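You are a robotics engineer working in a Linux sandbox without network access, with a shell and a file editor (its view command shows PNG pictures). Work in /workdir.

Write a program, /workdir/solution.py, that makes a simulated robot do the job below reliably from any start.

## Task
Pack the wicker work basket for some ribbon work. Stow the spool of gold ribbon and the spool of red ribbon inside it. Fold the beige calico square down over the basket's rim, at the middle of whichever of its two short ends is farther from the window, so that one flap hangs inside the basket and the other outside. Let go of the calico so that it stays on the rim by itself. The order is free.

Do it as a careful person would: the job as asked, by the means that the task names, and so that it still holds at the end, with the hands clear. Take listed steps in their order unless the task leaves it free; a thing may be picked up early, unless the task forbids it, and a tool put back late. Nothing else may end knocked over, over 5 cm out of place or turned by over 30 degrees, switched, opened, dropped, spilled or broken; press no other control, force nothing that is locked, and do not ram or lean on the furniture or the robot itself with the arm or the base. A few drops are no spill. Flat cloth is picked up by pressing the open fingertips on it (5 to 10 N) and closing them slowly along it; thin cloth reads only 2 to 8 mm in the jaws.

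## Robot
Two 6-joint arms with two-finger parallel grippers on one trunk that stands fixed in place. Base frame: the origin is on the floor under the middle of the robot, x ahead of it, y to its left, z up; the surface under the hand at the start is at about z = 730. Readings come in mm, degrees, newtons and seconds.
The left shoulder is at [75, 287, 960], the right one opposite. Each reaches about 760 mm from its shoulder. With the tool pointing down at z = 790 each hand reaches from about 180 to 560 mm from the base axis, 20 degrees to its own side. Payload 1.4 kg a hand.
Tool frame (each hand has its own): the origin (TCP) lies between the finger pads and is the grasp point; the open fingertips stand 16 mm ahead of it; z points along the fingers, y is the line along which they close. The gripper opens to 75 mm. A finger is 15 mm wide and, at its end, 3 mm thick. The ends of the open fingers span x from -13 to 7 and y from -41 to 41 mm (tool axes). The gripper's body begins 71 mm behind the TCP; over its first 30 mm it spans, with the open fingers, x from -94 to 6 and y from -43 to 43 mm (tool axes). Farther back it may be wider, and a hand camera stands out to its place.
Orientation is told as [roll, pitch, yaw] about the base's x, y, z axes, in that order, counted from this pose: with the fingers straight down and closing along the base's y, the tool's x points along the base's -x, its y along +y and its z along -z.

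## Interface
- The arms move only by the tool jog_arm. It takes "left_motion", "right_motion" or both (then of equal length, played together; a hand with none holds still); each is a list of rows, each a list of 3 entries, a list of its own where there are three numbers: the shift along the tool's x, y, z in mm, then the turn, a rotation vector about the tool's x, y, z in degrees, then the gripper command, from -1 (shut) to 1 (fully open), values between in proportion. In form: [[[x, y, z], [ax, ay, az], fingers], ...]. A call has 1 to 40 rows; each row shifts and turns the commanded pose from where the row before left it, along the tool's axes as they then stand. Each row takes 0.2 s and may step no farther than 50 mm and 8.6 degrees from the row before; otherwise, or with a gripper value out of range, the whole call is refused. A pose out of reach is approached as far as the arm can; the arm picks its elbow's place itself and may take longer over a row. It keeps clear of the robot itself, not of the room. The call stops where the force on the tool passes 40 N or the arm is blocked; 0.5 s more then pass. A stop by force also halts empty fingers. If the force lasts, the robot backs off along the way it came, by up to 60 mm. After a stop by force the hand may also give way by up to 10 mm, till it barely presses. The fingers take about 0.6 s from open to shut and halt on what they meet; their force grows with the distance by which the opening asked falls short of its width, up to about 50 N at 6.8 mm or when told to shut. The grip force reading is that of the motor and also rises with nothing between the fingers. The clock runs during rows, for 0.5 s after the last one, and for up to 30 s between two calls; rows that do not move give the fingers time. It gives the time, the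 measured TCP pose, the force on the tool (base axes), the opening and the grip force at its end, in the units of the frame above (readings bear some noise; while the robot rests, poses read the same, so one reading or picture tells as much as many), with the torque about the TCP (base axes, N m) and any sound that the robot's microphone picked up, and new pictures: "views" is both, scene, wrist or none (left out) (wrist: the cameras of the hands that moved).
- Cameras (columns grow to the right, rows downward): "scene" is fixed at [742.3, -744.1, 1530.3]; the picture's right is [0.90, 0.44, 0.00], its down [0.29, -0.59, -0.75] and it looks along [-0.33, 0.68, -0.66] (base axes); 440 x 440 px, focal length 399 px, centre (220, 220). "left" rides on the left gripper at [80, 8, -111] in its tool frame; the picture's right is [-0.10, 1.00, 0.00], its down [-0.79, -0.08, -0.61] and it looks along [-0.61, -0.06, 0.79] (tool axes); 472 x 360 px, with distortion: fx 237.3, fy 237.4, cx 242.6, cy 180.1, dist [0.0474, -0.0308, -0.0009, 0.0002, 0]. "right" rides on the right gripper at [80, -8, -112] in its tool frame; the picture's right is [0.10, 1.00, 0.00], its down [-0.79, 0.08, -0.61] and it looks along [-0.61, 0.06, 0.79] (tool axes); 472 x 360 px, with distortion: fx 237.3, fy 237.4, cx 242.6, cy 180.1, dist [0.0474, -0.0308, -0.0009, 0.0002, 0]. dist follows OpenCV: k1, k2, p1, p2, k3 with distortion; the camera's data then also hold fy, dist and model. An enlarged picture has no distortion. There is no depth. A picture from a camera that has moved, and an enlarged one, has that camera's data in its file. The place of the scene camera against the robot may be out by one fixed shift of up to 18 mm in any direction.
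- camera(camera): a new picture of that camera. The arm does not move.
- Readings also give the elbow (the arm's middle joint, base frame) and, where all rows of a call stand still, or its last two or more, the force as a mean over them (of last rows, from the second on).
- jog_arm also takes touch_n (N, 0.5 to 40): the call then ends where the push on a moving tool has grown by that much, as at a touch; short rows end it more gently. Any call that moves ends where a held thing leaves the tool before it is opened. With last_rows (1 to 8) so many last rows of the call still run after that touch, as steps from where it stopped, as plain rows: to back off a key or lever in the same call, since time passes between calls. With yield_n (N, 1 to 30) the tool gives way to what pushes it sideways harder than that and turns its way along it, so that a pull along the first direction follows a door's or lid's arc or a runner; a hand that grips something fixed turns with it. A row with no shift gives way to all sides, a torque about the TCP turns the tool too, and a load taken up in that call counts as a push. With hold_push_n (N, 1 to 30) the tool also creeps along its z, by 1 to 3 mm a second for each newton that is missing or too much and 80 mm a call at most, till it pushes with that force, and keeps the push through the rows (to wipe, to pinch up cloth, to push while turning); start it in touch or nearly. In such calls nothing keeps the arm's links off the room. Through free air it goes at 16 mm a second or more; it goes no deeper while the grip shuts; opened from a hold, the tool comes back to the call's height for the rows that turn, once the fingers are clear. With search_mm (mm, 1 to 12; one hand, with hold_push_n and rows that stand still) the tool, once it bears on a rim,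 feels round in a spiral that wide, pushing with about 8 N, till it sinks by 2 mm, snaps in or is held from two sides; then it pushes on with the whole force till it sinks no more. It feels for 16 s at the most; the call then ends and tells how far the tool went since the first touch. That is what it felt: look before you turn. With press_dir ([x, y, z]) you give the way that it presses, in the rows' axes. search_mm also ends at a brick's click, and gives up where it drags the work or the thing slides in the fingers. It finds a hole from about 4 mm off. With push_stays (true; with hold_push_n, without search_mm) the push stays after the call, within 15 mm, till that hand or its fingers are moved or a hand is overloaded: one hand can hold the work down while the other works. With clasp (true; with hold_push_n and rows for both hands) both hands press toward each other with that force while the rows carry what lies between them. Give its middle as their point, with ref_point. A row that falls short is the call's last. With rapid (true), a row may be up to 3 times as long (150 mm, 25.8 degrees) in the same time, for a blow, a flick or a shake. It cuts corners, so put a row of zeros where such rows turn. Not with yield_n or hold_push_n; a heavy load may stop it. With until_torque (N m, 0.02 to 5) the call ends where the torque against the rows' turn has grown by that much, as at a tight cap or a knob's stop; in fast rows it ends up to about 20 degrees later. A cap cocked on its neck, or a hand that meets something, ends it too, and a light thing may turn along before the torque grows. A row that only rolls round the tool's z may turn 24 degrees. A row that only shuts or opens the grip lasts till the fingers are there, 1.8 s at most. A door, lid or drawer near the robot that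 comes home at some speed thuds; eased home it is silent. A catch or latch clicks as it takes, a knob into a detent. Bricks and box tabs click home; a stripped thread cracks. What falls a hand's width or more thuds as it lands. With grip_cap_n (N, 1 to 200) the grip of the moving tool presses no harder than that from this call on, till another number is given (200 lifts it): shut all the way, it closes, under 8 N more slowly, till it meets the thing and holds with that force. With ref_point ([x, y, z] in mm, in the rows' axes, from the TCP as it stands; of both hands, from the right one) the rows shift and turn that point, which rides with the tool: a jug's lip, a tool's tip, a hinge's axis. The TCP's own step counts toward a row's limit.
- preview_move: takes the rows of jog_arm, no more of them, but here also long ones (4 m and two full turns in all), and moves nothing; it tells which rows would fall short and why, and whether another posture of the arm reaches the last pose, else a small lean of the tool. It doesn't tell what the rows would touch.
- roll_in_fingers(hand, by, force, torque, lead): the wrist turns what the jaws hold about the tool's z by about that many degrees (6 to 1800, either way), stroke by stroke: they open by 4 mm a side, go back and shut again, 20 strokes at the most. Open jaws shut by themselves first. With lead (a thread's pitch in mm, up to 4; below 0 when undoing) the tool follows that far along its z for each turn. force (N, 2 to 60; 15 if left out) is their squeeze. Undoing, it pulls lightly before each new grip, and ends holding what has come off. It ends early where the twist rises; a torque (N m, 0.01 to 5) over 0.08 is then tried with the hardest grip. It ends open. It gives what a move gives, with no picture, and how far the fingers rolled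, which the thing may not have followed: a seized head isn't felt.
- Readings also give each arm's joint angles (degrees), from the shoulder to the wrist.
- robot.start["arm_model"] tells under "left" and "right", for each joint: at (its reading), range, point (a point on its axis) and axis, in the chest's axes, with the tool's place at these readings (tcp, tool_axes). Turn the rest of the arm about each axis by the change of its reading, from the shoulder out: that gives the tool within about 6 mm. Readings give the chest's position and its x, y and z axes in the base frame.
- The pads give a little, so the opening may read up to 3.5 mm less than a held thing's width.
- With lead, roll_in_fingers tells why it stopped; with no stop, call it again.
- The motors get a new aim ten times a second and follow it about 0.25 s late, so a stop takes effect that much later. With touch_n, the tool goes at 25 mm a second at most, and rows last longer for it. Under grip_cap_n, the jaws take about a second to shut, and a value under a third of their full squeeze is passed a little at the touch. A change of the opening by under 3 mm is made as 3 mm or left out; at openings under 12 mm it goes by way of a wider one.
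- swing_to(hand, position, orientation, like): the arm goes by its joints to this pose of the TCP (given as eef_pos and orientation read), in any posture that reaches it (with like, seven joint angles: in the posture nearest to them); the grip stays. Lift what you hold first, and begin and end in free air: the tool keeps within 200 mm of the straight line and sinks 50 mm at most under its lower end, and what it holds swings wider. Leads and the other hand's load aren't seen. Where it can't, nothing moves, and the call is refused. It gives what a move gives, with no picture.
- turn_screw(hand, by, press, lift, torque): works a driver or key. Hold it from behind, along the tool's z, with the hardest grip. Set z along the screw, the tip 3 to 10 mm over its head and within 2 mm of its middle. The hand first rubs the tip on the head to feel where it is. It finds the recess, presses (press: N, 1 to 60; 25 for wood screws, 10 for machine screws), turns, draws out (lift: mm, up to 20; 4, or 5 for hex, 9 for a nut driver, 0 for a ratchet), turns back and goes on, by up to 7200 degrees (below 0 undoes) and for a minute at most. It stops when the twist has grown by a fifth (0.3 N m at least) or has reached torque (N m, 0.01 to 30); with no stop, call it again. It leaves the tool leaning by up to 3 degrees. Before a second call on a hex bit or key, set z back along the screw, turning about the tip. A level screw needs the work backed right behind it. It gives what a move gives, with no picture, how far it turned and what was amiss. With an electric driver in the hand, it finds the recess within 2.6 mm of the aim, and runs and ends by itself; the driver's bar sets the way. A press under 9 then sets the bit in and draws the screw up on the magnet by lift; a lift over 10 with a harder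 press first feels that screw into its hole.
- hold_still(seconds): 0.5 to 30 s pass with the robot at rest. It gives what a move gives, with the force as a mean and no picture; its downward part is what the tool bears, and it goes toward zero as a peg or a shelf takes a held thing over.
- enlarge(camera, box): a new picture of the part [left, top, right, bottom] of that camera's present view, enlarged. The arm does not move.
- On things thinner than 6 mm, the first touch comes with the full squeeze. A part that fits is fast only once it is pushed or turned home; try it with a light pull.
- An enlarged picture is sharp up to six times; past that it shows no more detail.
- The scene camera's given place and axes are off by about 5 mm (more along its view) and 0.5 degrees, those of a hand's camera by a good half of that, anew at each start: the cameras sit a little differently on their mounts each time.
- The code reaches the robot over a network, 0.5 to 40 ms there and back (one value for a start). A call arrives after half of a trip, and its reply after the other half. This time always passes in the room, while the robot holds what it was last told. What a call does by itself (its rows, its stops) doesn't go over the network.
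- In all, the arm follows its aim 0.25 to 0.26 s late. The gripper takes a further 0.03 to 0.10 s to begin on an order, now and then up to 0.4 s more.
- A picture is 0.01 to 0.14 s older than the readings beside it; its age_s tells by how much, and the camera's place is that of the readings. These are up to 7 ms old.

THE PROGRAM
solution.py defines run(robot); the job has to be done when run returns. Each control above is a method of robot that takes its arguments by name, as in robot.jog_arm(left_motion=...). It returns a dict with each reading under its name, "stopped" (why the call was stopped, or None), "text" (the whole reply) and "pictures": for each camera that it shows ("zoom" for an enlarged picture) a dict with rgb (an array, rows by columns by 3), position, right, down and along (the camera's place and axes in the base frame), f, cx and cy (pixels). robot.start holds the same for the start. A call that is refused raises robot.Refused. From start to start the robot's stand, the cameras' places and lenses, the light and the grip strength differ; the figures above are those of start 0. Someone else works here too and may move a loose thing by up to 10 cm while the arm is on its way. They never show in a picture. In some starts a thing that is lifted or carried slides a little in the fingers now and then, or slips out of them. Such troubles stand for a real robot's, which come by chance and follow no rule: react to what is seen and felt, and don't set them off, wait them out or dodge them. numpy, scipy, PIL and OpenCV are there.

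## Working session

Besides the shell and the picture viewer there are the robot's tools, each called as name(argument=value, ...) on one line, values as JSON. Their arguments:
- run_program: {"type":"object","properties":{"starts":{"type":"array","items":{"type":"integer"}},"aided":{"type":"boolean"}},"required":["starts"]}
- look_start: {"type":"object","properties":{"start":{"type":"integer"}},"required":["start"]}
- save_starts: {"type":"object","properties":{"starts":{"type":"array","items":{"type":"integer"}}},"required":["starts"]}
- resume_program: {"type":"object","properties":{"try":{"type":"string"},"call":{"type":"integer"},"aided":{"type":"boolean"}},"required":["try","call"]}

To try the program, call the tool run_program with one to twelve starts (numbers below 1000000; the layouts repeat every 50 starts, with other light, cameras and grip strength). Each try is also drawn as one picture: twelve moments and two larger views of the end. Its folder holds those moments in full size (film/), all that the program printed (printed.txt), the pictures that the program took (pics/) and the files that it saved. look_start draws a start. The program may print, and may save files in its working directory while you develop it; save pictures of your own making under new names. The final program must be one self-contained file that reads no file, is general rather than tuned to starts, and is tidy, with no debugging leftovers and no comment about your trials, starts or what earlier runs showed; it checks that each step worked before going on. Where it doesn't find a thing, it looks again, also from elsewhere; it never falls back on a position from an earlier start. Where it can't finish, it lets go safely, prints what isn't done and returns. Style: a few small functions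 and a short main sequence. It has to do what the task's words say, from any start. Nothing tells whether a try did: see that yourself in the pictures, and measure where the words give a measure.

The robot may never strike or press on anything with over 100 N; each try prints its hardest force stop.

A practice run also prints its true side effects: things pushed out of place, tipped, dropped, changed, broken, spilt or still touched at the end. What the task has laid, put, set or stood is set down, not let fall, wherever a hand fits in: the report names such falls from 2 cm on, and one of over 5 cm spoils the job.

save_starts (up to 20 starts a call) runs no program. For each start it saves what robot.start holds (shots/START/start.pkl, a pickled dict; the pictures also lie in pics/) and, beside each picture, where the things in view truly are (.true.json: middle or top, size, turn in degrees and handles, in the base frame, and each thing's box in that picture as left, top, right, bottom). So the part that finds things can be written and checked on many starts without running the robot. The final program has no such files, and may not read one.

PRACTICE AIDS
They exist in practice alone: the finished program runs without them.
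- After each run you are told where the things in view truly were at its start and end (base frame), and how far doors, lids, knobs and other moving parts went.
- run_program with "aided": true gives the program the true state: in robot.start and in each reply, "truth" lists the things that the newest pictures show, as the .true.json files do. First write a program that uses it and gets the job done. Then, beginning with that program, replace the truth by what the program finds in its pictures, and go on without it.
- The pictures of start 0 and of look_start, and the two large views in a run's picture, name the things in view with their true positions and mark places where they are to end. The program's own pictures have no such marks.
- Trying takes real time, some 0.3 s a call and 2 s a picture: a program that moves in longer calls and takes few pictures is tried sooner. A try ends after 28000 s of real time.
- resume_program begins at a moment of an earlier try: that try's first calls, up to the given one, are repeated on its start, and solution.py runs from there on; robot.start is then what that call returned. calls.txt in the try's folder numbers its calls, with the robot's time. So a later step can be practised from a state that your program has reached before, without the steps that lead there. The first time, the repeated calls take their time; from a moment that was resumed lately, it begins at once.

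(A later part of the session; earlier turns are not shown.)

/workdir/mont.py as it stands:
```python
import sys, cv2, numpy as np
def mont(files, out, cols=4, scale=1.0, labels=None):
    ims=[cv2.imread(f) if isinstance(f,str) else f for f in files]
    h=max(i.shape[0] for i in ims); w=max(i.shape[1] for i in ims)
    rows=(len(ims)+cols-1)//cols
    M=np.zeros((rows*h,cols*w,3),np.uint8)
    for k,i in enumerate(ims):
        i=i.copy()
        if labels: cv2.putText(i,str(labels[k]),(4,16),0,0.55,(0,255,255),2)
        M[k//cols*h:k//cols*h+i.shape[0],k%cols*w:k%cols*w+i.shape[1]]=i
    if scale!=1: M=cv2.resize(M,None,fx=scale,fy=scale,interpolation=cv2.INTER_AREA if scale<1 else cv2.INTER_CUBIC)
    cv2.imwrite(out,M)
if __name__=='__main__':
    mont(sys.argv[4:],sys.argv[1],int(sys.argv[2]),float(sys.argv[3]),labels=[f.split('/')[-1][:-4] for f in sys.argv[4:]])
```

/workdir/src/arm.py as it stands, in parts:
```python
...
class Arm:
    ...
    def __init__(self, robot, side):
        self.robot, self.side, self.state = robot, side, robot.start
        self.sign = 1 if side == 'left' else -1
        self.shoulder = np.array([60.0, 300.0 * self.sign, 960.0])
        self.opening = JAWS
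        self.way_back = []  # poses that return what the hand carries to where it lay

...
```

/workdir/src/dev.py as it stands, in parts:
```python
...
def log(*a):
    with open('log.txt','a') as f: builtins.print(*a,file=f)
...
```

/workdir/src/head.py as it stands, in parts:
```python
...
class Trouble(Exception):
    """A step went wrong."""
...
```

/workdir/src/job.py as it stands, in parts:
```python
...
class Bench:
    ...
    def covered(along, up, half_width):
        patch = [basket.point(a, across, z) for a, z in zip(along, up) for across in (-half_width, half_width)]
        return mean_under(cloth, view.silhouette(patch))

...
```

View /workdir/view/a.png

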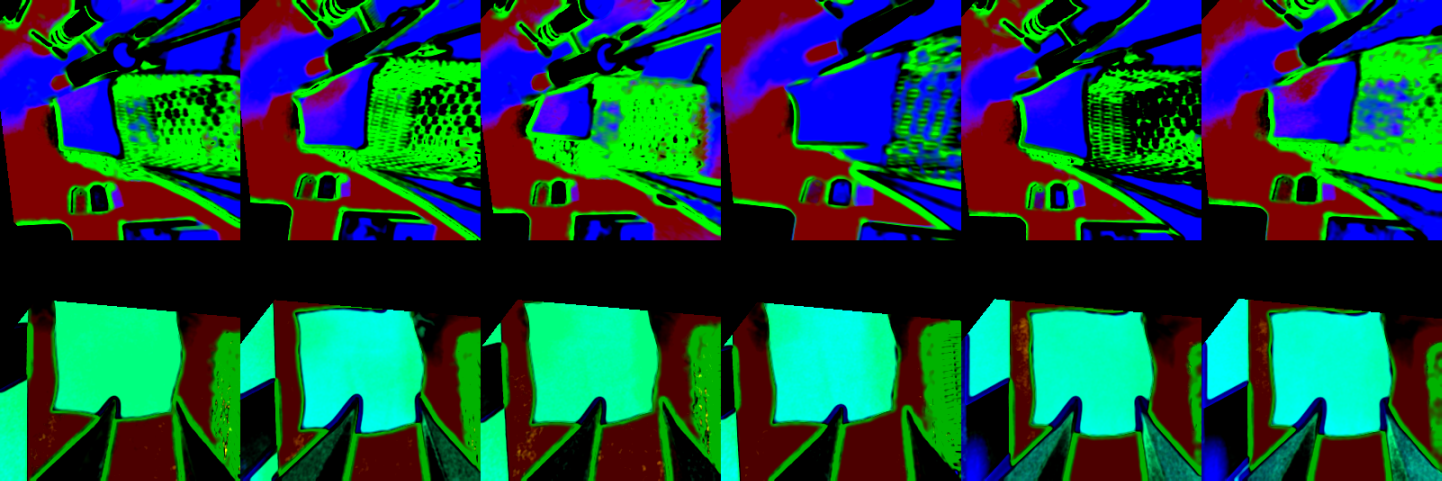

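```bash
cd /workdir && cat src/head.py src/arm.py src/see.py
```

```text
"""Pack the work basket: hang the calico over its rim and stow the two spools of ribbon.

The left hand hangs the calico and then draws the basket into the right hand's reach by its rim.
The spools are taken by their top flanges and stood in it, and the basket is slid back to its place.
"""
import cv2
import numpy as np
from scipy.optimize import minimize
from scipy.spatial.transform import Rotation

# Lengths are in mm and angles in degrees, in the base frame.
TABLE = 730.0
RIM = TABLE + 90
FLOOR = TABLE + 9
BASKET_HALF = np.array([150.0, 100.0])
CORNER = 36.0
RIM_LINE = 143.0
SPOOL_RADIUS, SPOOL_HEIGHT = 34.5, 70.0
JAWS = 75.0

WORK_AREA = np.array([560.0, 0.0, TABLE])
UP = np.array([0.0, 0.0, 1.0])


class Trouble(Exception):
    """A step went wrong."""


def heading(degrees):
    """The level unit vector with this bearing."""
    return np.array([np.cos(np.radians(degrees)), np.sin(np.radians(degrees)), 0.0])


def bearing(vector):
    return np.degrees(np.arctan2(vector[1], vector[0]))


def at_height(point, z):
    return np.array([point[0], point[1], z], float)


def apart(a, b):
    """The level distance between two points."""
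    return np.hypot(a[0] - b[0], a[1] - b[1])


# ---------------------------------------------------------------- moving

FINGERS_DOWN = np.diag([-1.0, 1.0, -1.0])


def attitude(toward, tilt, twist=0.0):
    """Tool axes: the fingers lean from straight down toward a bearing, twisted about themselves."""
    return Rotation.from_euler('ZYZ', [toward, -tilt, twist], degrees=True).as_matrix() @ FINGERS_DOWN


class Arm:
    """One arm, moved through poses: pairs of a position and the tool's axes."""

    def __init__(self, robot, side):
        self.robot, self.side, self.state = robot, side, robot.start
        self.sign = 1 if side == 'left' else -1
        self.shoulder = np.array([60.0, 300.0 * self.sign, 960.0])
        self.opening = JAWS
        self.way_back = []  # poses that return what the hand carries to where it lay

    @property
    def pos(self):
        return np.array(self.state[self.side + '_eef_pos'])

    @property
    def axes(self):
        angles = self.state[self.side + '_orientation']
        return Rotation.from_euler('xyz', angles, degrees=True).as_matrix() @ FINGERS_DOWN

    @property
    def width(self):
        return self.state[self.side + '_gripper_width']

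    def facing(self, point):
        return bearing(point - self.shoulder)

    def reaches(self, point, axes):
        """Whether the pose leaves the elbow well bent and the wrist short of its stop."""
        wrist = point + axes @ [-44.5, 0, -240.5] - self.shoulder
        out = np.hypot(wrist[0], wrist[1])
        span = np.hypot(out - 20, wrist[2])
        if not 120 < span < 488:
            return False
        forearm = np.arctan2(wrist[2], out - 20) - np.arccos((span ** 2 + 252 ** 2 - 264 ** 2) / (2 * 252 * span))
        lean = np.arctan2(axes[:2, 2] @ wrist[:2] / out, -axes[2, 2])
        return np.degrees(forearm - lean) < 8

    def least_tilt(self, point, toward, twist=0.0, tilt=0.0):
        """The least lean, from tilt on, at which the point is in reach; 90 if it never is."""
        return next((t for t in np.arange(tilt, 75) if self.reaches(point, attitude(toward, t, twist))), 90)

    def pose(self, point, toward, twist=0.0, tilt=0.0):
        """A pose at the point that leans by tilt, or by as much more as the reach needs."""
        tilt = self.least_tilt(point, toward, twist, tilt)
        if tilt == 90:
            raise Trouble(f'it is out of reach of the {self.side} arm')
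        return point, attitude(toward, tilt, twist)

    def near(self, point, axes):
        """The pose with these axes, drawn in toward the shoulder as far as the reach needs."""
        drawn_in = (point - back * heading(self.facing(point)) for back in range(0, 500, 3))
        return next((p for p in drawn_in if self.reaches(p, axes)), point), axes

    def play(self, steps, **options):
        """Runs steps of a shift and a turn in the tool's axes and an opening."""
        rows = [[list(map(float, shift)), list(map(float, turn)), float(2 * opening / JAWS - 1)]
                for shift, turn, opening in steps]
        for i in range(0, len(rows), 40):
            self.state = self.robot.jog_arm(**{self.side + '_motion': rows[i:i + 40]}, **options)
            if self.state['stopped']:
                raise Trouble(self.state['stopped'])

    def move(self, *poses, step=15.0):
        """Goes along straight lines through the poses, by at most step a row."""
        steps, pos, axes = [], self.pos, self.axes
        for goal, goal_axes in poses:
            turn = Rotation.from_matrix(axes.T @ goal_axes).as_rotvec(degrees=True)
            count = int(max(np.linalg.norm(goal - pos) / step, np.linalg.norm(turn) / min(8, step / 3))) + 1
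            for _ in range(count):
                steps.append((axes.T @ (goal - pos) / count, turn / count, self.opening))
                axes = axes @ Rotation.from_rotvec(turn / count, degrees=True).as_matrix()
            pos = goal
        self.play(steps)

    def arrive(self, *poses, step=10.0, within=3.0):
        """Like move, and then takes out what the soft joints have left over."""
        self.move(*poses, step=step)
        for _ in range(3):
            if np.linalg.norm(self.pos - poses[-1][0]) > within:
                self.move(poses[-1], step=8)

    def travel(self, pose):
        """Goes to a pose high over the table and round the shoulder."""
        poses = [pose]
        if abs(self.facing(self.pos) - self.facing(pose[0])) > 45:
            halfway = Rotation.from_matrix([self.axes, pose[1]]).mean().as_matrix()
            way = heading((self.facing(self.pos) + self.facing(pose[0])) / 2)
            poses.insert(0, (at_height(self.shoulder + 320 * way, 990), halfway))
        self.move(*poses, step=40)

    def fingers(self, opening, rows=2, **options):
        """Sets the jaws and gives them some rows' time, with the tool standing still."""
        self.opening = opening
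        self.play([(np.zeros(3), np.zeros(3), opening)] * rows, **options)

    def park(self):
        """Rises and swings out to the side, clear of the work and of the scene camera's view."""
        if self.pos[2] < RIM + 90:
            self.move(self.near(at_height(self.pos, RIM + 110), self.axes), step=20)
        self.opening = JAWS
        rest = at_height(self.shoulder + 280 * heading(62 * self.sign), 1000)
        if np.linalg.norm(self.pos - rest) > 30:
            self.travel((rest, attitude(20 * self.sign, 0)))

    def withdraw(self):
        """Sets down what the hand may still carry, lets go and parks."""
        way_back, self.way_back = self.way_back, []
        if way_back and self.width > 0.8 and 'left the tool' not in (self.state['stopped'] or ''):
            self.arrive(*way_back, within=6)
        if self.opening < 60:
            self.fingers(JAWS)
        self.park()

    def picture(self):
        """The hand camera's whole view, without distortion."""
        rows, columns = self.robot.start['pictures'][self.side]['rgb'].shape[:2]
        return self.robot.enlarge(camera=self.side, box=[0, 0, columns, rows])['pictures']['zoom']

    def overview(self, point, _half):
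        """Aims the hand camera at a point from well above and gives its picture."""
        toward = self.facing(point)
        out = np.clip(apart(point, self.shoulder) - 150, 280, 430)
        place = at_height(self.shoulder + out * heading(toward), 1020)
        tilt = np.degrees(np.arctan2(apart(point, self.shoulder) - out, place[2] - point[2])) - 12
        self.travel(self.near(place, attitude(toward, max(tilt, 0))))
        return self.picture()


# ---------------------------------------------------------------- reading pictures

def project(picture, points):
    """Pixels of base-frame points; those behind the camera fall far outside the picture."""
    rays = np.asarray(points) - picture['position']
    depth = np.maximum(rays @ picture['along'], 1e-3)
    return np.stack([picture['cx'] + picture['f'] * (rays @ picture['right']) / depth,
                     picture['cy'] + picture['f'] * (rays @ picture['down']) / depth], -1)


def blur(image, sigma):
    return cv2.GaussianBlur(image, (0, 0), sigma)


def ramp(values, zero, one):
    return np.clip((values - zero) / (one - zero), 0, 1)


def tints(rgb):
    """Red over green, green over blue and brightness, as logarithms."""
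    return np.log(rgb + 8) @ np.float32([[1, 0, 0], [-1, 1, 1], [0, -1, 0]])


def grain(brightness, sigma):
    return blur(np.abs(brightness - blur(brightness, sigma)), sigma)


def wood_tint(picture):
    """The table's tint in this picture: it stands in for the light and the camera's colour cast."""
    tint = tints(blur(np.float32(picture['rgb']), 1))
    wood = (tint[..., 0] > 0.12) & (tint[..., 1] > 0.28) & (grain(tint[..., 2], 3) < 0.02)
    return np.median(tint[wood], 0) if wood.sum() > 200 else np.float32([0.31, 0.52, 4.76])


class View:
    """A picture redrawn on the level plane through a centre, with its colours told against the table's."""

    def __init__(self, picture, centre, half, scale=2.0):
        self.eye, self.centre, self.scale = np.array(picture['position']), np.array(centre, float), scale
        self.middle = int(half / scale)
        self.size = 2 * self.middle + 1
        self.points = self.place(np.dstack(np.meshgrid(np.arange(self.size), np.arange(self.size))))
        pixels = np.float32(project(picture, self.points))
        self.seen = ((pixels >= 0) & (pixels <= np.array(picture['rgb'].shape[1::-1]) - 1)).all(-1)
        rgb = cv2.remap(np.float32(picture['rgb']), np.clip(pixels, -1, 5000), None, cv2.INTER_LINEAR,
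                        borderMode=cv2.BORDER_REPLICATE)
        self.grain = grain(tints(rgb)[..., 2], 3.5 / scale)
        self.tint = tints(blur(rgb, 0.8)) - wood_tint(picture)

    def place(self, cells):
        """Base-frame points of cells of the view."""
        offset = (np.asarray(cells, float) - self.middle) * self.scale
        return self.centre + np.concatenate([offset, 0 * offset[..., :1]], -1)

    def cells(self, points):
        """Where base-frame points of any height show in the view."""
        rays = np.asarray(points) - self.eye
        on_plane = self.eye + rays * (self.centre[2] - self.eye[2]) / np.minimum(rays[..., 2:], -1)
        return (on_plane - self.centre)[..., :2] / self.scale + self.middle

    def silhouette(self, points):
        """The share of each cell that a convex body with these corners covers."""
        hull = cv2.convexHull(np.int32(np.clip(self.cells(points), -5000, 5000) * 16))
        return cv2.fillConvexPoly(np.zeros((self.size, self.size), np.uint8), hull, 255, cv2.LINE_AA, 4) / np.float32(255)

    def like(self, red, yellow, spread):
        """How well each cell has this tint, from 0 to 1."""
        distance = np.hypot(self.tint[..., 0] - red, 0.8 * (self.tint[..., 1] - yellow))
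        return ramp(distance, 1.5 * spread, 0.75 * spread) * self.seen

    def stuff(self, name):
        """How well each cell looks like the named stuff, from 0 to 1."""
        red, yellow, bright = self.tint.transpose(2, 0, 1)
        return self.seen * {
            'wood': lambda: self.like(0, 0, 0.13) * ramp(self.grain, 0.09, 0.03),
            'wicker': lambda: self.like(-0.08, -0.08, 0.15) * ramp(self.grain, 0.03, 0.09),
            'calico': lambda: self.like(-0.26, -0.32, 0.09) * ramp(bright, -0.9, -0.6) * ramp(self.grain, 0.1, 0.05),
            'cloth': lambda: ramp(-red - yellow, 0.08, 0.2) * ramp(self.grain, 0.08, 0.04),
            'flange': lambda: self.like(-0.34, -0.51, 0.13) * ramp(bright, -0.8, -0.4),
            'red': lambda: ramp(red - yellow, 0.3, 0.5) * ramp(red, 0.1, 0.25),
            'gold': lambda: ramp(yellow - red, 0.08, 0.2) * ramp(yellow, -0.05, 0.1),
        }[name]()


def best_fit(misfit, start, steps):
    """The parameters near start at which misfit is least."""
    simplex = np.vstack([start, start + np.diag(steps)])
    return minimize(misfit, start, method='Nelder-Mead',
                    options=dict(initial_simplex=simplex, xatol=0.2, fatol=np.inf)).x


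def stamp(image, pattern):
    """The mean of the image under the pattern, for the pattern centred on every cell."""
    return cv2.filter2D(np.float32(image), -1, np.float32(pattern / (pattern.sum() + 1)), borderType=cv2.BORDER_CONSTANT)


def mean_under(image, pattern):
    return np.vdot(image, pattern) / (pattern.sum() + 1)


def largest_patch(mask):
    count, labels, stats, _ = cv2.connectedComponentsWithStats(mask)
    return labels == (1 + np.argmax(stats[1:, cv2.CC_STAT_AREA]) if count > 1 else -1)


def opened(mask, size):
    return cv2.morphologyEx(np.uint8(mask), cv2.MORPH_OPEN, np.ones((size, size)))


def peak(view, scores):
    row, column = np.unravel_index(np.argmax(scores), scores.shape)
    return scores[row, column], view.place([column, row])


class Basket:
    """The basket by the middle of its rim and the bearing of its long axis, away from the robot."""

    def __init__(self, centre, yaw):
        self.centre, self.yaw = at_height(centre, RIM), (yaw + 90) % 180 - 90
        self.axes = np.array([heading(self.yaw), heading(self.yaw + 90), UP])

    def point(self, along, across=0.0, up=0.0):
        return self.centre + np.array([along, across, up]) @ self.axes

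    def local(self, points):
        return (np.asarray(points) - self.centre) @ self.axes.T

    def outside(self, points):
        """The level distance of points from the rim's outer edge; below zero within it."""
        beyond = np.abs(self.local(points)[..., :2]) - BASKET_HALF + CORNER
        return np.linalg.norm(np.maximum(beyond, 0), axis=-1) + np.minimum(beyond.max(-1), 0) - CORNER

    def corners(self):
        turn = np.radians(np.arange(5, 360, 10))
        round_ = np.c_[np.cos(turn), np.sin(turn)]
        rings = [np.c_[np.sign(round_) * (BASKET_HALF - CORNER) + (CORNER - inset) * round_, 0 * turn + up]
                 for inset, up in ((3, -1), (0, -7), (15, TABLE - RIM))]
        return self.centre + np.vstack(rings) @ self.axes


def basket_in(picture, around, half):
    """Fits the basket's outline to the wicker in a picture. Gives the fit, its centre and the basket."""
    view = View(picture, at_height(around, RIM), half)
    wicker, wood = view.stuff('wicker'), view.stuff('wood')
    evidence = wicker - wood
    trials = [(*peak(view, stamp(evidence, view.silhouette(Basket(view.centre, yaw).corners()))), yaw)
              for yaw in range(-90, 90, 15)]
    _, centre, yaw = max(trials, key=lambda trial: trial[0])
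    fit = best_fit(lambda p: -np.vdot(evidence, view.silhouette(Basket(p[:2], p[2]).corners())),
                   np.r_[centre[:2], yaw], [10, 10, 6])
    basket = Basket(fit[:2], fit[2])
    return mean_under(wicker - 2 * wood, view.silhouette(basket.corners())), basket.centre, basket


def circle(centre, axis, radius):
    turn = np.radians(np.arange(0, 360, 15))[:, None]
    first = np.cross(axis, [0.6, 0, 0.8])
    first /= np.linalg.norm(first)
    return centre + radius * (np.cos(turn) * first + np.sin(turn) * np.cross(axis, first))


def spool_sketch(view, centre, axis):
    """What shows of a spool's flanges, of its ribbon and of the ground round it."""
    toward = axis * np.sign(axis @ (view.eye - centre)) * SPOOL_HEIGHT / 2
    near, far = (view.silhouette(circle(centre + end, axis, SPOOL_RADIUS)) for end in (toward, -toward))
    ribbon = view.silhouette(np.vstack([circle(centre + end, axis, 26) for end in (toward, -toward)])) * (1 - near)
    whole = np.maximum(ribbon, np.maximum(near, far))
    around = cv2.dilate(whole, np.ones((11, 11))) - cv2.dilate(whole, np.ones((3, 3)))
    return np.maximum(near, 0.3 * far * (1 - ribbon)), ribbon, around


def spool_in(picture, around, half, colour, axes):
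    """Seeks a spool with its axis along any of axes. Gives the fit, its middle and its axis."""
    view = View(picture, at_height(around, TABLE + SPOOL_HEIGHT / 2), half)
    grey, wound = view.stuff('flange'), view.stuff(colour)
    trials = []
    for axis in axes:
        flanges, ribbon, ground = spool_sketch(view, view.centre, axis)
        fits = stamp(grey, flanges) * np.sqrt(np.abs(stamp(wound, ribbon))) * (1 - stamp(np.maximum(grey, wound), ground))
        trials.append((*peak(view, fits), axis))
    return max(trials, key=lambda trial: trial[0])


def flange_in(picture, top):
    """Fits a circle to the edge of a spool's top near the given point. Gives how well, and its middle."""
    view = View(picture, top, 90, scale=1.0)
    disc = [view.silhouette(circle(view.centre, UP, radius)) for radius in (31, 38, 46)]
    grey = view.stuff('flange')
    _, guess = peak(view, stamp(grey, disc[0]) - 0.7 * stamp(grey, disc[2] - disc[1]))
    colours = np.float32(view.tint * [1, 1, 0.4])

    def edge(p):
        rings = np.float32([view.cells(circle(at_height(p, top[2]), UP, p[2] + out)) for out in (-5, -2, 2)])
        deep, inner, outer = cv2.remap(colours, rings, None, cv2.INTER_LINEAR)
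        return np.mean(np.tanh(np.linalg.norm(outer - inner, axis=1) / 0.3)
                       - np.tanh(np.linalg.norm(inner - deep, axis=1) / 0.3))

    fit = max((best_fit(lambda p: -edge(p), np.r_[guess[:2], radius], [2, 2, 1.5]) for radius in (31, 34.5, 38)), key=edge)
    return edge(fit), view.eye + (at_height(fit, top[2]) - view.eye) * SPOOL_RADIUS / fit[2]


def calico_in(picture, around, half):
    """The largest patch of calico on the table. Gives its share of the open square, its middle and its points."""
    view = View(picture, at_height(around, TABLE), half)
    top = view.points[opened(view.stuff('wood') + view.stuff('wicker') > 0.5, 5) > 0]
    if len(top) < 3:
        return 0, view.centre, top
    points = view.points[largest_patch(opened((view.stuff('calico') > 0.5) * (view.silhouette(top) > 0.5), 5))]
    return len(points) * (view.scale / 197) ** 2, points.mean(0) if len(points) else view.centre, points


def window_in(picture):
    """The largest busy patch on the plain walls above the horizon. Gives its share of the picture and its bearing."""
    rgb = np.float32(picture['rgb'])
    columns, rows = np.meshgrid(np.arange(rgb.shape[1]) - picture['cx'], np.arange(rgb.shape[0]) - picture['cy'])
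    rays = np.dstack([columns, rows, 0 * rows + picture['f']]) @ [picture[key] for key in ('right', 'down', 'along')]
    brightness = tints(blur(rgb, 1))[..., 2]
    busy = grain(brightness, 4)
    fingers = cv2.dilate(opened(brightness < np.median(brightness) - 0.8, 7), np.ones((21, 21)))
    window = largest_patch(opened((busy > 2 * np.percentile(busy, 30) + 0.006) & (rays[..., 2] > 0) & (fingers == 0), 35))
    return window.mean(), bearing(rays[window].sum(0))
```

```bash
cd /workdir && cat src/job.py src/dev.py mk.py ev.py
```

```text
# ---------------------------------------------------------------- finding things

class Bench:
    """The two arms, the cameras and what has been seen of the things."""

    def __init__(self, robot):
        self.robot = robot
        self.left, self.right = Arm(robot, 'left'), Arm(robot, 'right')
        self.scene_offset = np.zeros(3)
        self.basket = self.home = self.window = None
        self.spools = {}  # colour: its middle, as last seen on the table
        self.stowed = {}  # colour: its middle, in the basket's own axes

    def scene(self, around, half):
        """The scene camera's picture of the table round a point, with the camera's place corrected."""
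        whole = self.robot.start['pictures']['scene']
        corners = [at_height(around - self.scene_offset + half * heading(a), z) for a in range(0, 360, 30) for z in (TABLE, RIM)]
        pixels, size = project(whole, corners), np.array(whole['rgb'].shape[1::-1])
        low = np.clip(pixels.min(0), 0, size - 80)
        high = np.clip(pixels.max(0), low + 80, size)
        picture = self.robot.enlarge(camera='scene', box=[int(v) for v in (*low, *high)])['pictures']['zoom']
        return dict(picture, position=picture['position'] + self.scene_offset)

    def search(self, name, seek, around, enough):
        """Looks widely and then closely with the scene camera and, failing that, with each hand's."""
        hands = sorted((self.left, self.right), key=lambda arm: apart(arm.shoulder, around))
        for start in (around, WORK_AREA):
            for arm in (None, *hands):
                look = arm.overview if arm else self.scene
                guess = seek(look(start, 450), start, 450)[1]
                found = seek(look(guess, 220), guess, 260)
                if arm:
                    arm.park()
                if found[0] > enough:
                    return found[1:]
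        raise Trouble(f'{name} is not to be seen')

    def find_basket(self):
        self.basket = self.search('the basket', basket_in, self.basket.centre if self.basket else WORK_AREA, 0.42)[1]
        return self.basket

    def check_basket(self):
        """Objects if bare table shows where the basket was seen, however much of it an arm hides."""
        view = View(self.scene(self.basket.centre, 220), self.basket.centre, 260)
        if mean_under(view.stuff('wood'), cv2.erode(view.silhouette(self.basket.corners()), np.ones((7, 7)))) > 0.06:
            raise Trouble('the basket has moved')

    def find_spool(self, colour, may_lie=False):
        """The spool's middle and axis."""
        axes = [UP] + [heading(a) for a in range(0, 180, 10) if may_lie]
        self.spools[colour], axis = self.search(f'the {colour} spool', lambda *where: spool_in(*where, colour, axes),
                                                self.spools.get(colour, WORK_AREA), 0.42)
        return self.spools[colour], axis


def find_window(bench):
    """Looks round the room with the hand cameras for the window's bearing."""
    for arm, toward in ((bench.left, -10), (bench.right, 0), (bench.left, 60), (bench.right, -60)):
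        arm.travel((at_height(arm.shoulder + 420 * heading(toward), 1180), attitude(toward, 80)))
        share, direction = window_in(arm.picture())
        arm.park()
        if share > 0.02:
            bench.window = direction
            return
    raise Trouble('the window is not to be seen')


def sight_spool(arm, middle, toward, tilt):
    """Hovers behind a standing spool until two looks agree. Gives its top as this hand measures it."""
    top, last = at_height(middle, TABLE + SPOOL_HEIGHT), None
    tilt = min(tilt, 42)
    hover = lambda back, up: arm.near(top - back * heading(toward) + up * UP, attitude(toward, tilt))
    arm.travel(hover(90, tilt + 60))
    for _ in range(8):
        arm.move(hover(55, tilt + 22))
        fit, top = flange_in(arm.picture(), top)
        if fit < 0.42 or abs(top[2] - TABLE - SPOOL_HEIGHT) > 35:
            raise Trouble('no spool stands where it was seen')
        if last is not None and np.linalg.norm(top - last) < 3.5:
            return top
        last = top
    raise Trouble('the spool does not keep still')


def align_scene_camera(bench):
    """Corrects the scene camera's place by a spool that both it and the right hand see."""
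    arm = bench.right

    def scene_sighting(middle):
        picture = bench.scene(middle, 120)
        fit, top = flange_in(picture, at_height(middle, TABLE + SPOOL_HEIGHT))
        ray = top - picture['position']
        return fit, top + ray * (TABLE + SPOOL_HEIGHT - top[2]) / ray[2]

    for colour in ('gold', 'red'):
        middle, _ = bench.find_spool(colour)
        fit, before = scene_sighting(middle)
        if fit > 0.6:
            top = sight_spool(arm, middle, arm.facing(middle), 32)
            arm.park()
            fit, after = scene_sighting(top)
            if fit < 0.6 or apart(before, after) > 5:
                raise Trouble('the spool has moved')
            bench.scene_offset = at_height(bench.scene_offset + top - after, 0)
            return


# ---------------------------------------------------------------- the calico

PINCH_OPENING = 50.0
FOLD_RADIUS = 60.0


def pinch_point(points, basket):
    """Where to pinch the calico: by the middle of its edge next to the basket, with room for the hand."""
    along, across, _ = basket.local(points).T
    middle = np.percentile(across, [3, 97]).mean()
    off = np.abs(across - middle)
    edge = np.percentile(along[off < off.min() + 15], 98)
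    return at_height(basket.point(min(edge - PINCH_OPENING / 2 - 6, -BASKET_HALF[0] - 55), middle), TABLE)


def pinch_calico(bench):
    """Pinches up the calico from the table with the left hand."""
    arm, basket = bench.left, bench.basket
    spot = pinch_point(bench.search('the calico', calico_in, basket.point(-300), 0.06)[1], basket)
    for _ in range(3):
        arm.travel(arm.pose(spot + 55 * basket.axes[1] + 130 * UP, basket.yaw, -90))
        share, _, points = calico_in(arm.picture(), spot - 50 * basket.axes[0], 190)
        if share < 0.04:
            raise Trouble('the calico does not lie where it was seen')
        spot, before = pinch_point(points, basket), spot
        if apart(spot, before) < 25:
            break
    spot = spot + (before - spot) @ basket.axes[1] * basket.axes[1] / 2
    lean = min(arm.least_tilt(spot + 18 * UP, basket.yaw, -90, -4) + 4, 25)
    above = lambda height: arm.pose(spot + height * UP, basket.yaw, -90, lean + 7)
    arm.opening = PINCH_OPENING
    arm.move(above(90), step=25)
    arm.arrive(above(40), step=15, within=4)
    arm.move(above(20), step=8)
    arm.fingers(PINCH_OPENING, 7, hold_push_n=8)
    # The hand is never quite level: rocking it as it closes makes both fingertips bear on the cloth.
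    openings = np.linspace(PINCH_OPENING, 0, 17)
    rocks = np.diff(np.interp(openings, [0, 16, PINCH_OPENING], [-1, -8, 7]))
    pivot = -arm.axes.T @ basket.axes[1]
    arm.opening = 0
    arm.play([(np.zeros(3), rock * pivot, opening) for rock, opening in zip([*rocks, 0], [*openings[1:], 0])], hold_push_n=8)
    arm.way_back = [above(120), above(35)]
    arm.move((arm.pos + 50 * UP, arm.axes))
    if arm.width < 0.8:
        raise Trouble('the pinch took no cloth')


def fold_over_rim(bench):
    """Draws the pinched calico up the near wall and down into the basket, and lets go."""
    arm, basket = bench.left, bench.basket

    def tips_at(inward, up):
        tips = basket.point(inward - RIM_LINE, 6, up)
        axes = arm.pose(tips + 10 * UP, basket.yaw, -90, 10)[1]
        return arm.pose(tips - 16 * axes[:, 2], basket.yaw, -90, 10)

    end = min(130, 150 - arm.least_tilt(basket.point(FOLD_RADIUS - RIM_LINE), basket.yaw, -90))
    arc = [tips_at(FOLD_RADIUS * np.sin(a), FOLD_RADIUS * np.cos(a)) for a in np.radians([37, *np.linspace(60, end, 4)])]
    way_out = [tips_at(FOLD_RADIUS, 15), tips_at(FOLD_RADIUS - 10, 80)]
    arm.move(tips_at(-90, 40))
    bench.check_basket()
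    arm.move(tips_at(-45, 80), tips_at(0, 90), tips_at(30, 90))
    arm.arrive(arc[0], within=5)
    arm.arrive(*arc[1:], within=5)
    arm.way_back = []
    arm.fingers(20)
    arm.move(*way_out, step=12)


def calico_hangs(bench):
    """Whether the calico covers the middle of the near wall from the rim down, with little of it on the table.

    The rest of the square then has to hang inside.
    """
    arm, basket = bench.left, bench.basket
    arm.travel(arm.pose(basket.point(-RIM_LINE - 90, 0, 100), basket.yaw, 0, 12))
    view = View(arm.picture(), basket.point(-RIM_LINE), 200, scale=1.5)
    arm.park()
    cloth = view.stuff('cloth')

    def covered(along, up, half_width):
        patch = [basket.point(a, across, z) for a, z in zip(along, up) for across in (-half_width, half_width)]
        return mean_under(cloth, view.silhouette(patch))

    return covered((-150, -150), (-8, -38), 25) > 0.6 and covered((-200, -230), (-90, -90), 60) < 0.3


def hang_calico(bench):
    basket = bench.find_basket()
    if bench.window is None:
        find_window(bench)
    if heading(bench.window) @ basket.axes[0] < 0:
        raise Trouble('the end farther from the window is out of reach')
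    if not calico_hangs(bench):
        pinch_calico(bench)
        fold_over_rim(bench)
        bench.left.park()
        bench.find_basket()
        if not calico_hangs(bench):
            raise Trouble('the calico does not hang on the rim')


# ---------------------------------------------------------------- the basket

def slide_basket(bench, goal):
    """One stroke: takes the basket by the middle of its near end and slides it toward the goal."""
    arm, basket = bench.left, bench.basket
    start, end = (b.point(-RIM_LINE - 6, 0, -12) for b in (basket, goal))
    lean_for = lambda: max(arm.least_tilt(p + 6 * UP, b.yaw, -90) for p, b in ((start, basket), (end, goal)))
    if lean_for() > 28 and apart(start, end) > 150:
        end = start + (end - start) * 130 / apart(start, end)
    tilt = lean_for()
    grip, release = arm.pose(start, basket.yaw, -90, tilt), arm.pose(end, goal.yaw, -90, tilt)
    arm.opening = 64
    arm.travel(arm.near(start + 130 * UP, grip[1]))
    arm.arrive(arm.near(start + 55 * UP, grip[1]), step=15, within=5)
    bench.check_basket()
    arm.arrive(grip)
    arm.fingers(0, 3, grip_cap_n=20)
    if not 5 < arm.width < 40:
        raise Trouble('the jaws did not take the rim')
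    if bench.home is None:
        bench.home = basket
    arm.arrive((start + 6 * UP, grip[1]), (end + 6 * UP, release[1]), release, step=9, within=4)
    arm.fingers(64)
    arm.move((arm.pos - 70 * arm.axes[:, 2], arm.axes))
    arm.park()


def bring_basket(bench, goal_for):
    """Slides the basket until it is near the goal that goal_for names for it."""
    for _ in range(4):
        basket = bench.find_basket()
        goal = goal_for(basket)
        if apart(basket.centre, goal.centre) < 22 and abs(basket.yaw - goal.yaw) < 12:
            return
        slide_basket(bench, goal)
    raise Trouble('the basket does not come to its place')


def draw_basket_near(bench):
    """Draws the basket past the spools until the right hand reaches well into it."""
    arm = bench.right

    def goal_for(basket):
        spots = [basket.point(*spot, -18) for spot in SPOTS[:2]]
        pull = next((d for d in range(0, 400, 5) if all(
            arm.least_tilt(p - d * basket.axes[0], arm.facing(p - d * basket.axes[0])) <= 36 for p in spots)), 0)
        beside = [basket.local(p)[1] for colour, p in bench.spools.items() if colour not in bench.stowed]
        aside = np.clip(max(beside, default=-200) + BASKET_HALF[1] + SPOOL_RADIUS + 25, 0, 0.3 * pull)
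        return Basket(basket.point(-pull - 12 - aside, aside) if pull > 10 else basket.centre, (bench.home or basket).yaw)

    bring_basket(bench, goal_for)


def return_basket(bench):
    if bench.home:
        bring_basket(bench, lambda basket: bench.home)


# ---------------------------------------------------------------- the spools

SPOTS = [(15, -28), (-52, 28), (-52, -28), (15, 28), (-52, 0), (60, -28), (60, 28)]
FLANGE_IN_JAWS = np.array([-8.0, 0.0, -6.0])
CORE_IN_JAWS = np.array([-12.0, 0.0, 4.0])
HAND_OUTLINE = np.array(
    [[x, y, z] for y in (-41, 41) for z in np.linspace(16, -71, 7) for x in (7, -13 + 0.93 * (z - 16))]
    + [[80 + x, y, -111 + z] for x in (-15, 15) for y in (-22, 0, 22) for z in (-15, 15)])


def clearance(bench, colour, *poses):
    """How far the open hand and its camera stay from the table, the basket's wall and the other spool."""
    points = np.vstack([pos + HAND_OUTLINE @ axes.T for pos, axes in poses])
    gap = lambda level, top: np.hypot(np.maximum(level, 0), np.maximum(points[:, 2] - top, 0)).min()
    gaps = [gap(np.abs(bench.basket.outside(points) + 9) - 9, RIM), gap(0, TABLE - 8)]
    for other, middle in bench.spools.items():
        middle = bench.basket.point(*bench.stowed[other]) if other in bench.stowed else middle
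        if other != colour:
            gaps.append(gap(np.linalg.norm((points - middle)[:, :2], axis=1) - SPOOL_RADIUS, FLOOR + SPOOL_HEIGHT))
    return min(gaps)


class Grasp:
    """A way to hold a spool: a standing one across its top flange, a lying one across its core."""

    def __init__(self, arm, toward, tilt, twist, standing):
        self.arm, self.toward, self.tilt, self.twist, self.standing = arm, toward, tilt, twist, standing
        self.axes = attitude(toward, tilt, twist)

    def at(self, middle, back=0.0, up=0.0):
        """The hand's pose for a spool with this middle, or so far back and up from it."""
        hold = middle + SPOOL_HEIGHT / 2 * UP - self.axes @ FLANGE_IN_JAWS if self.standing else middle - self.axes @ CORE_IN_JAWS
        return hold - back * heading(self.toward) + up * UP, self.axes

    def approach(self, middle, run_up):
        """The poses before the hold: level from behind a flange, so that it centres itself, else along the fingers."""
        if self.standing:
            return [self.arm.near(*self.at(middle, run_up, 50)), self.at(middle, run_up)]
        return [self.at(middle, d * np.sin(np.radians(self.tilt)), d * np.cos(np.radians(self.tilt))) for d in (110, 55)]


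def plan_pick(bench, colour, middle, axis):
    """The grasp, and the length of its run-up, that leans least while it keeps clear."""
    plans, standing = [], axis[2] > 0.5
    for arm in (bench.right, bench.left):
        for turn in range(-30, 31, 10):
            toward = arm.facing(middle) + turn
            for tilt in range(32 if standing else 0, 72, 2):
                along = attitude(toward, tilt).T @ axis
                twist = 0 if standing else (90 - bearing(along)) % 180 - 90
                grasp = Grasp(arm, toward, tilt, twist, standing)
                if arm.reaches(*grasp.at(middle)):
                    for run_up in (42, 22):
                        gap = clearance(bench, colour, *grasp.approach(middle, run_up), grasp.at(middle))
                        cost = tilt + 0.3 * abs(turn) - 0.4 * run_up + 5 * arm.sign + 3 * max(0, 14 - gap)
                        plans += [(cost, grasp, run_up)] * int(gap > 1)
                    break
    if not plans:
        raise Trouble(f'no hand gets at the {colour} spool')
    return min(plans, key=lambda plan: plan[0])[1:]


def plan_place(bench, colour, held):
    """A free spot in the basket, and the grasp turned so that it reaches there and keeps clear."""
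    plans, arm = [], held.arm
    for rank, spot in enumerate(SPOTS):
        middle = at_height(bench.basket.point(*spot), FLOOR + SPOOL_HEIGHT / 2)
        if all(apart(spot, other) > 80 for other in bench.stowed.values()):
            for turn in range(-20, 21, 10):
                for change in range(-26, 13, 2):
                    grasp = Grasp(arm, arm.facing(middle) + turn, held.tilt + change, held.twist, held.standing)
                    if arm.reaches(*grasp.at(middle)):
                        gap = clearance(bench, colour, grasp.at(middle), grasp.at(middle, 20, 30))
                        cost = 10 * rank + 0.3 * abs(turn) + abs(change) + 3 * max(0, 14 - gap)
                        plans += [(cost, grasp, middle)] * int(gap > 1)
    if not plans:
        raise Trouble(f'no free spot in the basket is in reach for the {colour} spool')
    return min(plans, key=lambda plan: plan[0])[1:]


def pick_spool(bench, colour, middle, axis):
    """Takes the spool and lifts it higher than the rim. Gives the grasp and the hand's error in height."""
    grasp, run_up = plan_pick(bench, colour, middle, axis)
    arm = grasp.arm
    if grasp.standing:
        seen = sight_spool(arm, middle, grasp.toward, grasp.tilt) - SPOOL_HEIGHT / 2 * UP
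    else:
        arm.travel(arm.near(*grasp.at(middle, 60, 130)))
        fit, seen, axis = spool_in(arm.picture(), middle, 110, colour, [heading(a) for a in range(0, 180, 5)])
        seen = seen if fit > 0.3 else middle
    bench.spools[colour] = at_height(seen, middle[2])
    grasp, run_up = plan_pick(bench, colour, bench.spools[colour], axis)
    if grasp.arm is not arm:
        raise Trouble('the spool has moved')
    plan_place(bench, colour, grasp)
    arm.arrive(*grasp.approach(seen, run_up))
    arm.arrive(grasp.at(seen), step=8)
    arm.fingers(0, 5, grip_cap_n=16)
    if arm.width < (62 if grasp.standing else 45):
        raise Trouble('the jaws did not take the spool')
    lift = [arm.near(*grasp.at(seen, back, up)) for back, up in ((0, 25), (15, 122))]
    arm.way_back = [*lift[::-1], grasp.at(seen)]
    arm.move(*lift)
    return grasp, seen[2] - middle[2]


def place_spool(bench, colour, held, height_error):
    """Sets the held spool down on the basket's floor, lets go and looks that it stays there."""
    arm = held.arm
    bench.check_basket()
    grasp, middle = plan_place(bench, colour, held)
    goal = middle + height_error * UP
    over = arm.pose(grasp.at(goal, 5, 112)[0], grasp.toward, grasp.twist, grasp.tilt)
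    arm.arrive(over, step=18, within=6)
    arm.way_back.insert(0, over)
    bench.check_basket()
    arm.arrive(arm.pose(grasp.at(goal, 0, 25)[0], grasp.toward, grasp.twist, grasp.tilt), step=12)
    arm.arrive(grasp.at(goal, 0, -3), step=6, within=4)
    arm.way_back = []
    arm.fingers(JAWS, 3)
    arm.move(grasp.at(goal, 20, 30), arm.near(*grasp.at(goal, 50, 80)), step=10)
    if held.standing:
        fit, top = flange_in(arm.picture(), goal + SPOOL_HEIGHT / 2 * UP)
        if fit > 0.42 and bench.basket.outside(top) < -30:
            bench.stowed[colour] = bench.basket.local(top)
    arm.park()


def stow_spool(bench, colour):
    """Stows the spool wherever it is now: after a mishap it may lie on its side, or in the basket already."""
    for again in (False, True):
        if colour in bench.stowed:
            return
        draw_basket_near(bench)
        middle, axis = bench.find_spool(colour, may_lie=True)
        if bench.basket.outside(middle) < -20:
            bench.stowed[colour] = bench.basket.local(middle)
            return
        if again:
            raise Trouble('the spool did not stay in the basket')
        place_spool(bench, colour, *pick_spool(bench, colour, middle, axis))


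# ---------------------------------------------------------------- the job

def attempt(bench, step, *details, tries=4):
    """Tries a step until it works, with the hands cleared in between. Gives the last trouble, if it never did."""
    for _ in range(tries):
        try:
            return step(bench, *details)
        except (Trouble, bench.robot.Refused) as error:
            trouble = str(error)
        for arm in (bench.left, bench.right) * 2:
            try:
                arm.withdraw()
            except (Trouble, bench.robot.Refused):
                pass
    return trouble


def survey(bench):
    for arm in (bench.left, bench.right):
        arm.park()
    align_scene_camera(bench)
    bench.find_spool('red')


def run(robot):
    bench = Bench(robot)
    attempt(bench, survey)
    troubles = {'calico on the rim': attempt(bench, hang_calico, tries=6)}
    for colour in ('gold', 'red'):
        troubles[f'{colour} spool in the basket'] = attempt(bench, stow_spool, colour, tries=6)
    troubles['basket back in its place'] = attempt(bench, return_basket)
    troubles['calico on the rim'] = attempt(bench, hang_calico, tries=3)
    for part, trouble in troubles.items():
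        print(f'NOT DONE: {part}: {trouble}' if trouble else f'done: {part}')

# ================= dev harness
import pickle, builtins
def log(*a):
    with open('log.txt','a') as f: builtins.print(*a,file=f)
class Spy:
    def __init__(s,robot):
        s.r=robot;s.start=robot.start;s.Refused=robot.Refused;s.n=0;s.tag='';s.last=robot.start;s.k=0
    def __getattr__(s,name):
        f=getattr(s.r,name)
        def call(**k):
            import sys
            fr=sys._getframe(1);names=[]
            while fr and len(names)<5 and fr.f_code.co_name not in('run','_run'): names.append(fr.f_code.co_name);fr=fr.f_back
            tag='<'.join(n for n in names if n not in('play','<listcomp>','<genexpr>'))
            r=f(**k);s.n+=1;s.last=r
            if name=='jog_arm':
                for h in('left','right'):
                    if h+'_motion' in k:
                        log(s.n,tag,h[0],'t',r['time'],'n',len(k[h+'_motion']),r[h+'_eef_pos'],r[h+'_orientation'],'F',r[h+'_wrist_force'],'w',r[h+'_gripper_width'],r[h+'_gripper_force'],'q',np.int32(r[h+'_joint angles']).tolist(),r['stopped'] or '',[l for l in r['text'].split('\n') if 'sound' in l or 'short' in l] or '')
            for cam,p in (r.get('pictures') or {}).items():
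                s.k+=1
                d={a:b for a,b in r.items() if a not in('pictures','text')};d['pic']=p;d['tag']=tag;d['cam']=k.get('camera',cam)
                pickle.dump(d,open(f'p{s.k:03d}.pkl','wb'));log(s.n,'   pic',s.k,d['cam'],tag)
            return r
        return call
_run=run
def run(robot):
    spy=Spy(robot)
    log('START',start_id(robot))
    try: _run(spy)
    except Exception:
        import traceback;log(traceback.format_exc());raise
import sys,pickle,os
ids={}
for d in os.listdir('shots'):
    s=pickle.load(open(f'shots/{d}/start.pkl','rb'));ids[tuple(float(v) for v in s['left_eef_pos'])]=int(d)
src=''.join(open(f).read() for f in sys.argv[1:])
src+=f"\nIDS={ids!r}\ndef start_id(robot): return IDS.get(tuple(robot.start['left_eef_pos']))\n"
open('solution.py','w').write(src)
import pickle,json,glob,time,re,numpy as np,cv2
from mont import mont
exec(open('src/head.py').read());exec(open('src/see.py').read())
np.set_printoptions(precision=2,suppress=True,linewidth=170)
def shot(i):
    s=pickle.load(open(f'shots/{i}/start.pkl','rb'))
    b=np.array([t for t in json.load(open(f'shots/{i}/pics/000_scene.true.json'))['things'] if t['name']=='work basket'][0]['centre'])*[1,1,0]
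    return s['pictures']['scene'],b
def pics(run,rx):
    for r in sorted(glob.glob(run)):
        for f in sorted(glob.glob(r+'/p*.pkl')):
            d=pickle.load(open(f,'rb'))
            if re.search(rx,d['cam']+':'+d['tag']): d['name']=r.split('/')[-1].replace('_start','_')+':'+f[-7:-4];yield d
def true(d,n): return [t for t in d.get('truth',[]) if t['name']==n]
def pct(n,v): print(n.ljust(12),*np.percentile(np.array(v,float),[0,5,50,95,100],axis=0).T)
def viz(view):
    im=np.dstack([view.stuff('flange')+view.stuff('calico')*.5,view.stuff('wicker')*.7+view.stuff('calico')+view.stuff('gold'),view.stuff('wood')*.3+view.stuff('red')+view.stuff('gold')])
    return np.uint8(np.clip(im,0,1)*255)[::-1].copy()
```

```bash
cd /workdir && python3 - <<'E'
s=open('src/dev.py').read()
s=s.replace("_run=run\n","""def _ti(self,*a):
    Exception.__init__(self,*a);log('TROUBLE',*a)
Trouble.__init__=_ti
def _wrap(name):
    f=globals()[name]
    def g(*a,**k):
        r=f(*a,**k)
        def sh(v):
            if isinstance(v,Basket): return ('yaw',round(float(v.yaw),1))
            if isinstance(v,Grasp): return (v.arm.side,round(float(v.toward)),v.tilt,round(float(v.twist)),bool(v.standing))
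            if isinstance(v,np.ndarray): return np.round(v,1).tolist() if v.size<4 else v.shape
            if isinstance(v,(float,np.floating)): return round(float(v),3)
            return v
        log('      =',name,[x for x in a if isinstance(x,str)],[sh(v) for v in r] if isinstance(r,tuple) else sh(r))
        return r
    globals()[name]=g
for _n in('basket_in','spool_in','flange_in','calico_in','window_in','calico_hangs','plan_pick','plan_place','pinch_point'): _wrap(_n)
_run=run
""")
s=s.replace("            r=f(**k);s.n+=1;s.last=r\n","""            try: r=f(**k)
            except s.Refused as e:
                log('REFUSED',tag,e);raise
            s.n+=1;s.last=r
""")
open('src/dev.py','w').write(s)
s=open('src/job.py').read()
s=s.replace("covered((-200, -230), (-90, -90), 60) < 0.3","covered((-200, -230), (-90, -90), 60) < 0.6")
s=s.replace("""    return covered((-150, -150)""","""    return covered((-150, -150)""")
open('src/job.py','w').write(s)
E
cat > b.sh <<'E'
cd /workdir && python3 mk.py src/head.py src/arm.py src/see.py src/job.py src/dev.py && python3 -c "import ast;ast.parse(open('solution.py').read())" && echo built
E
bash b.sh
```

```text
built
```

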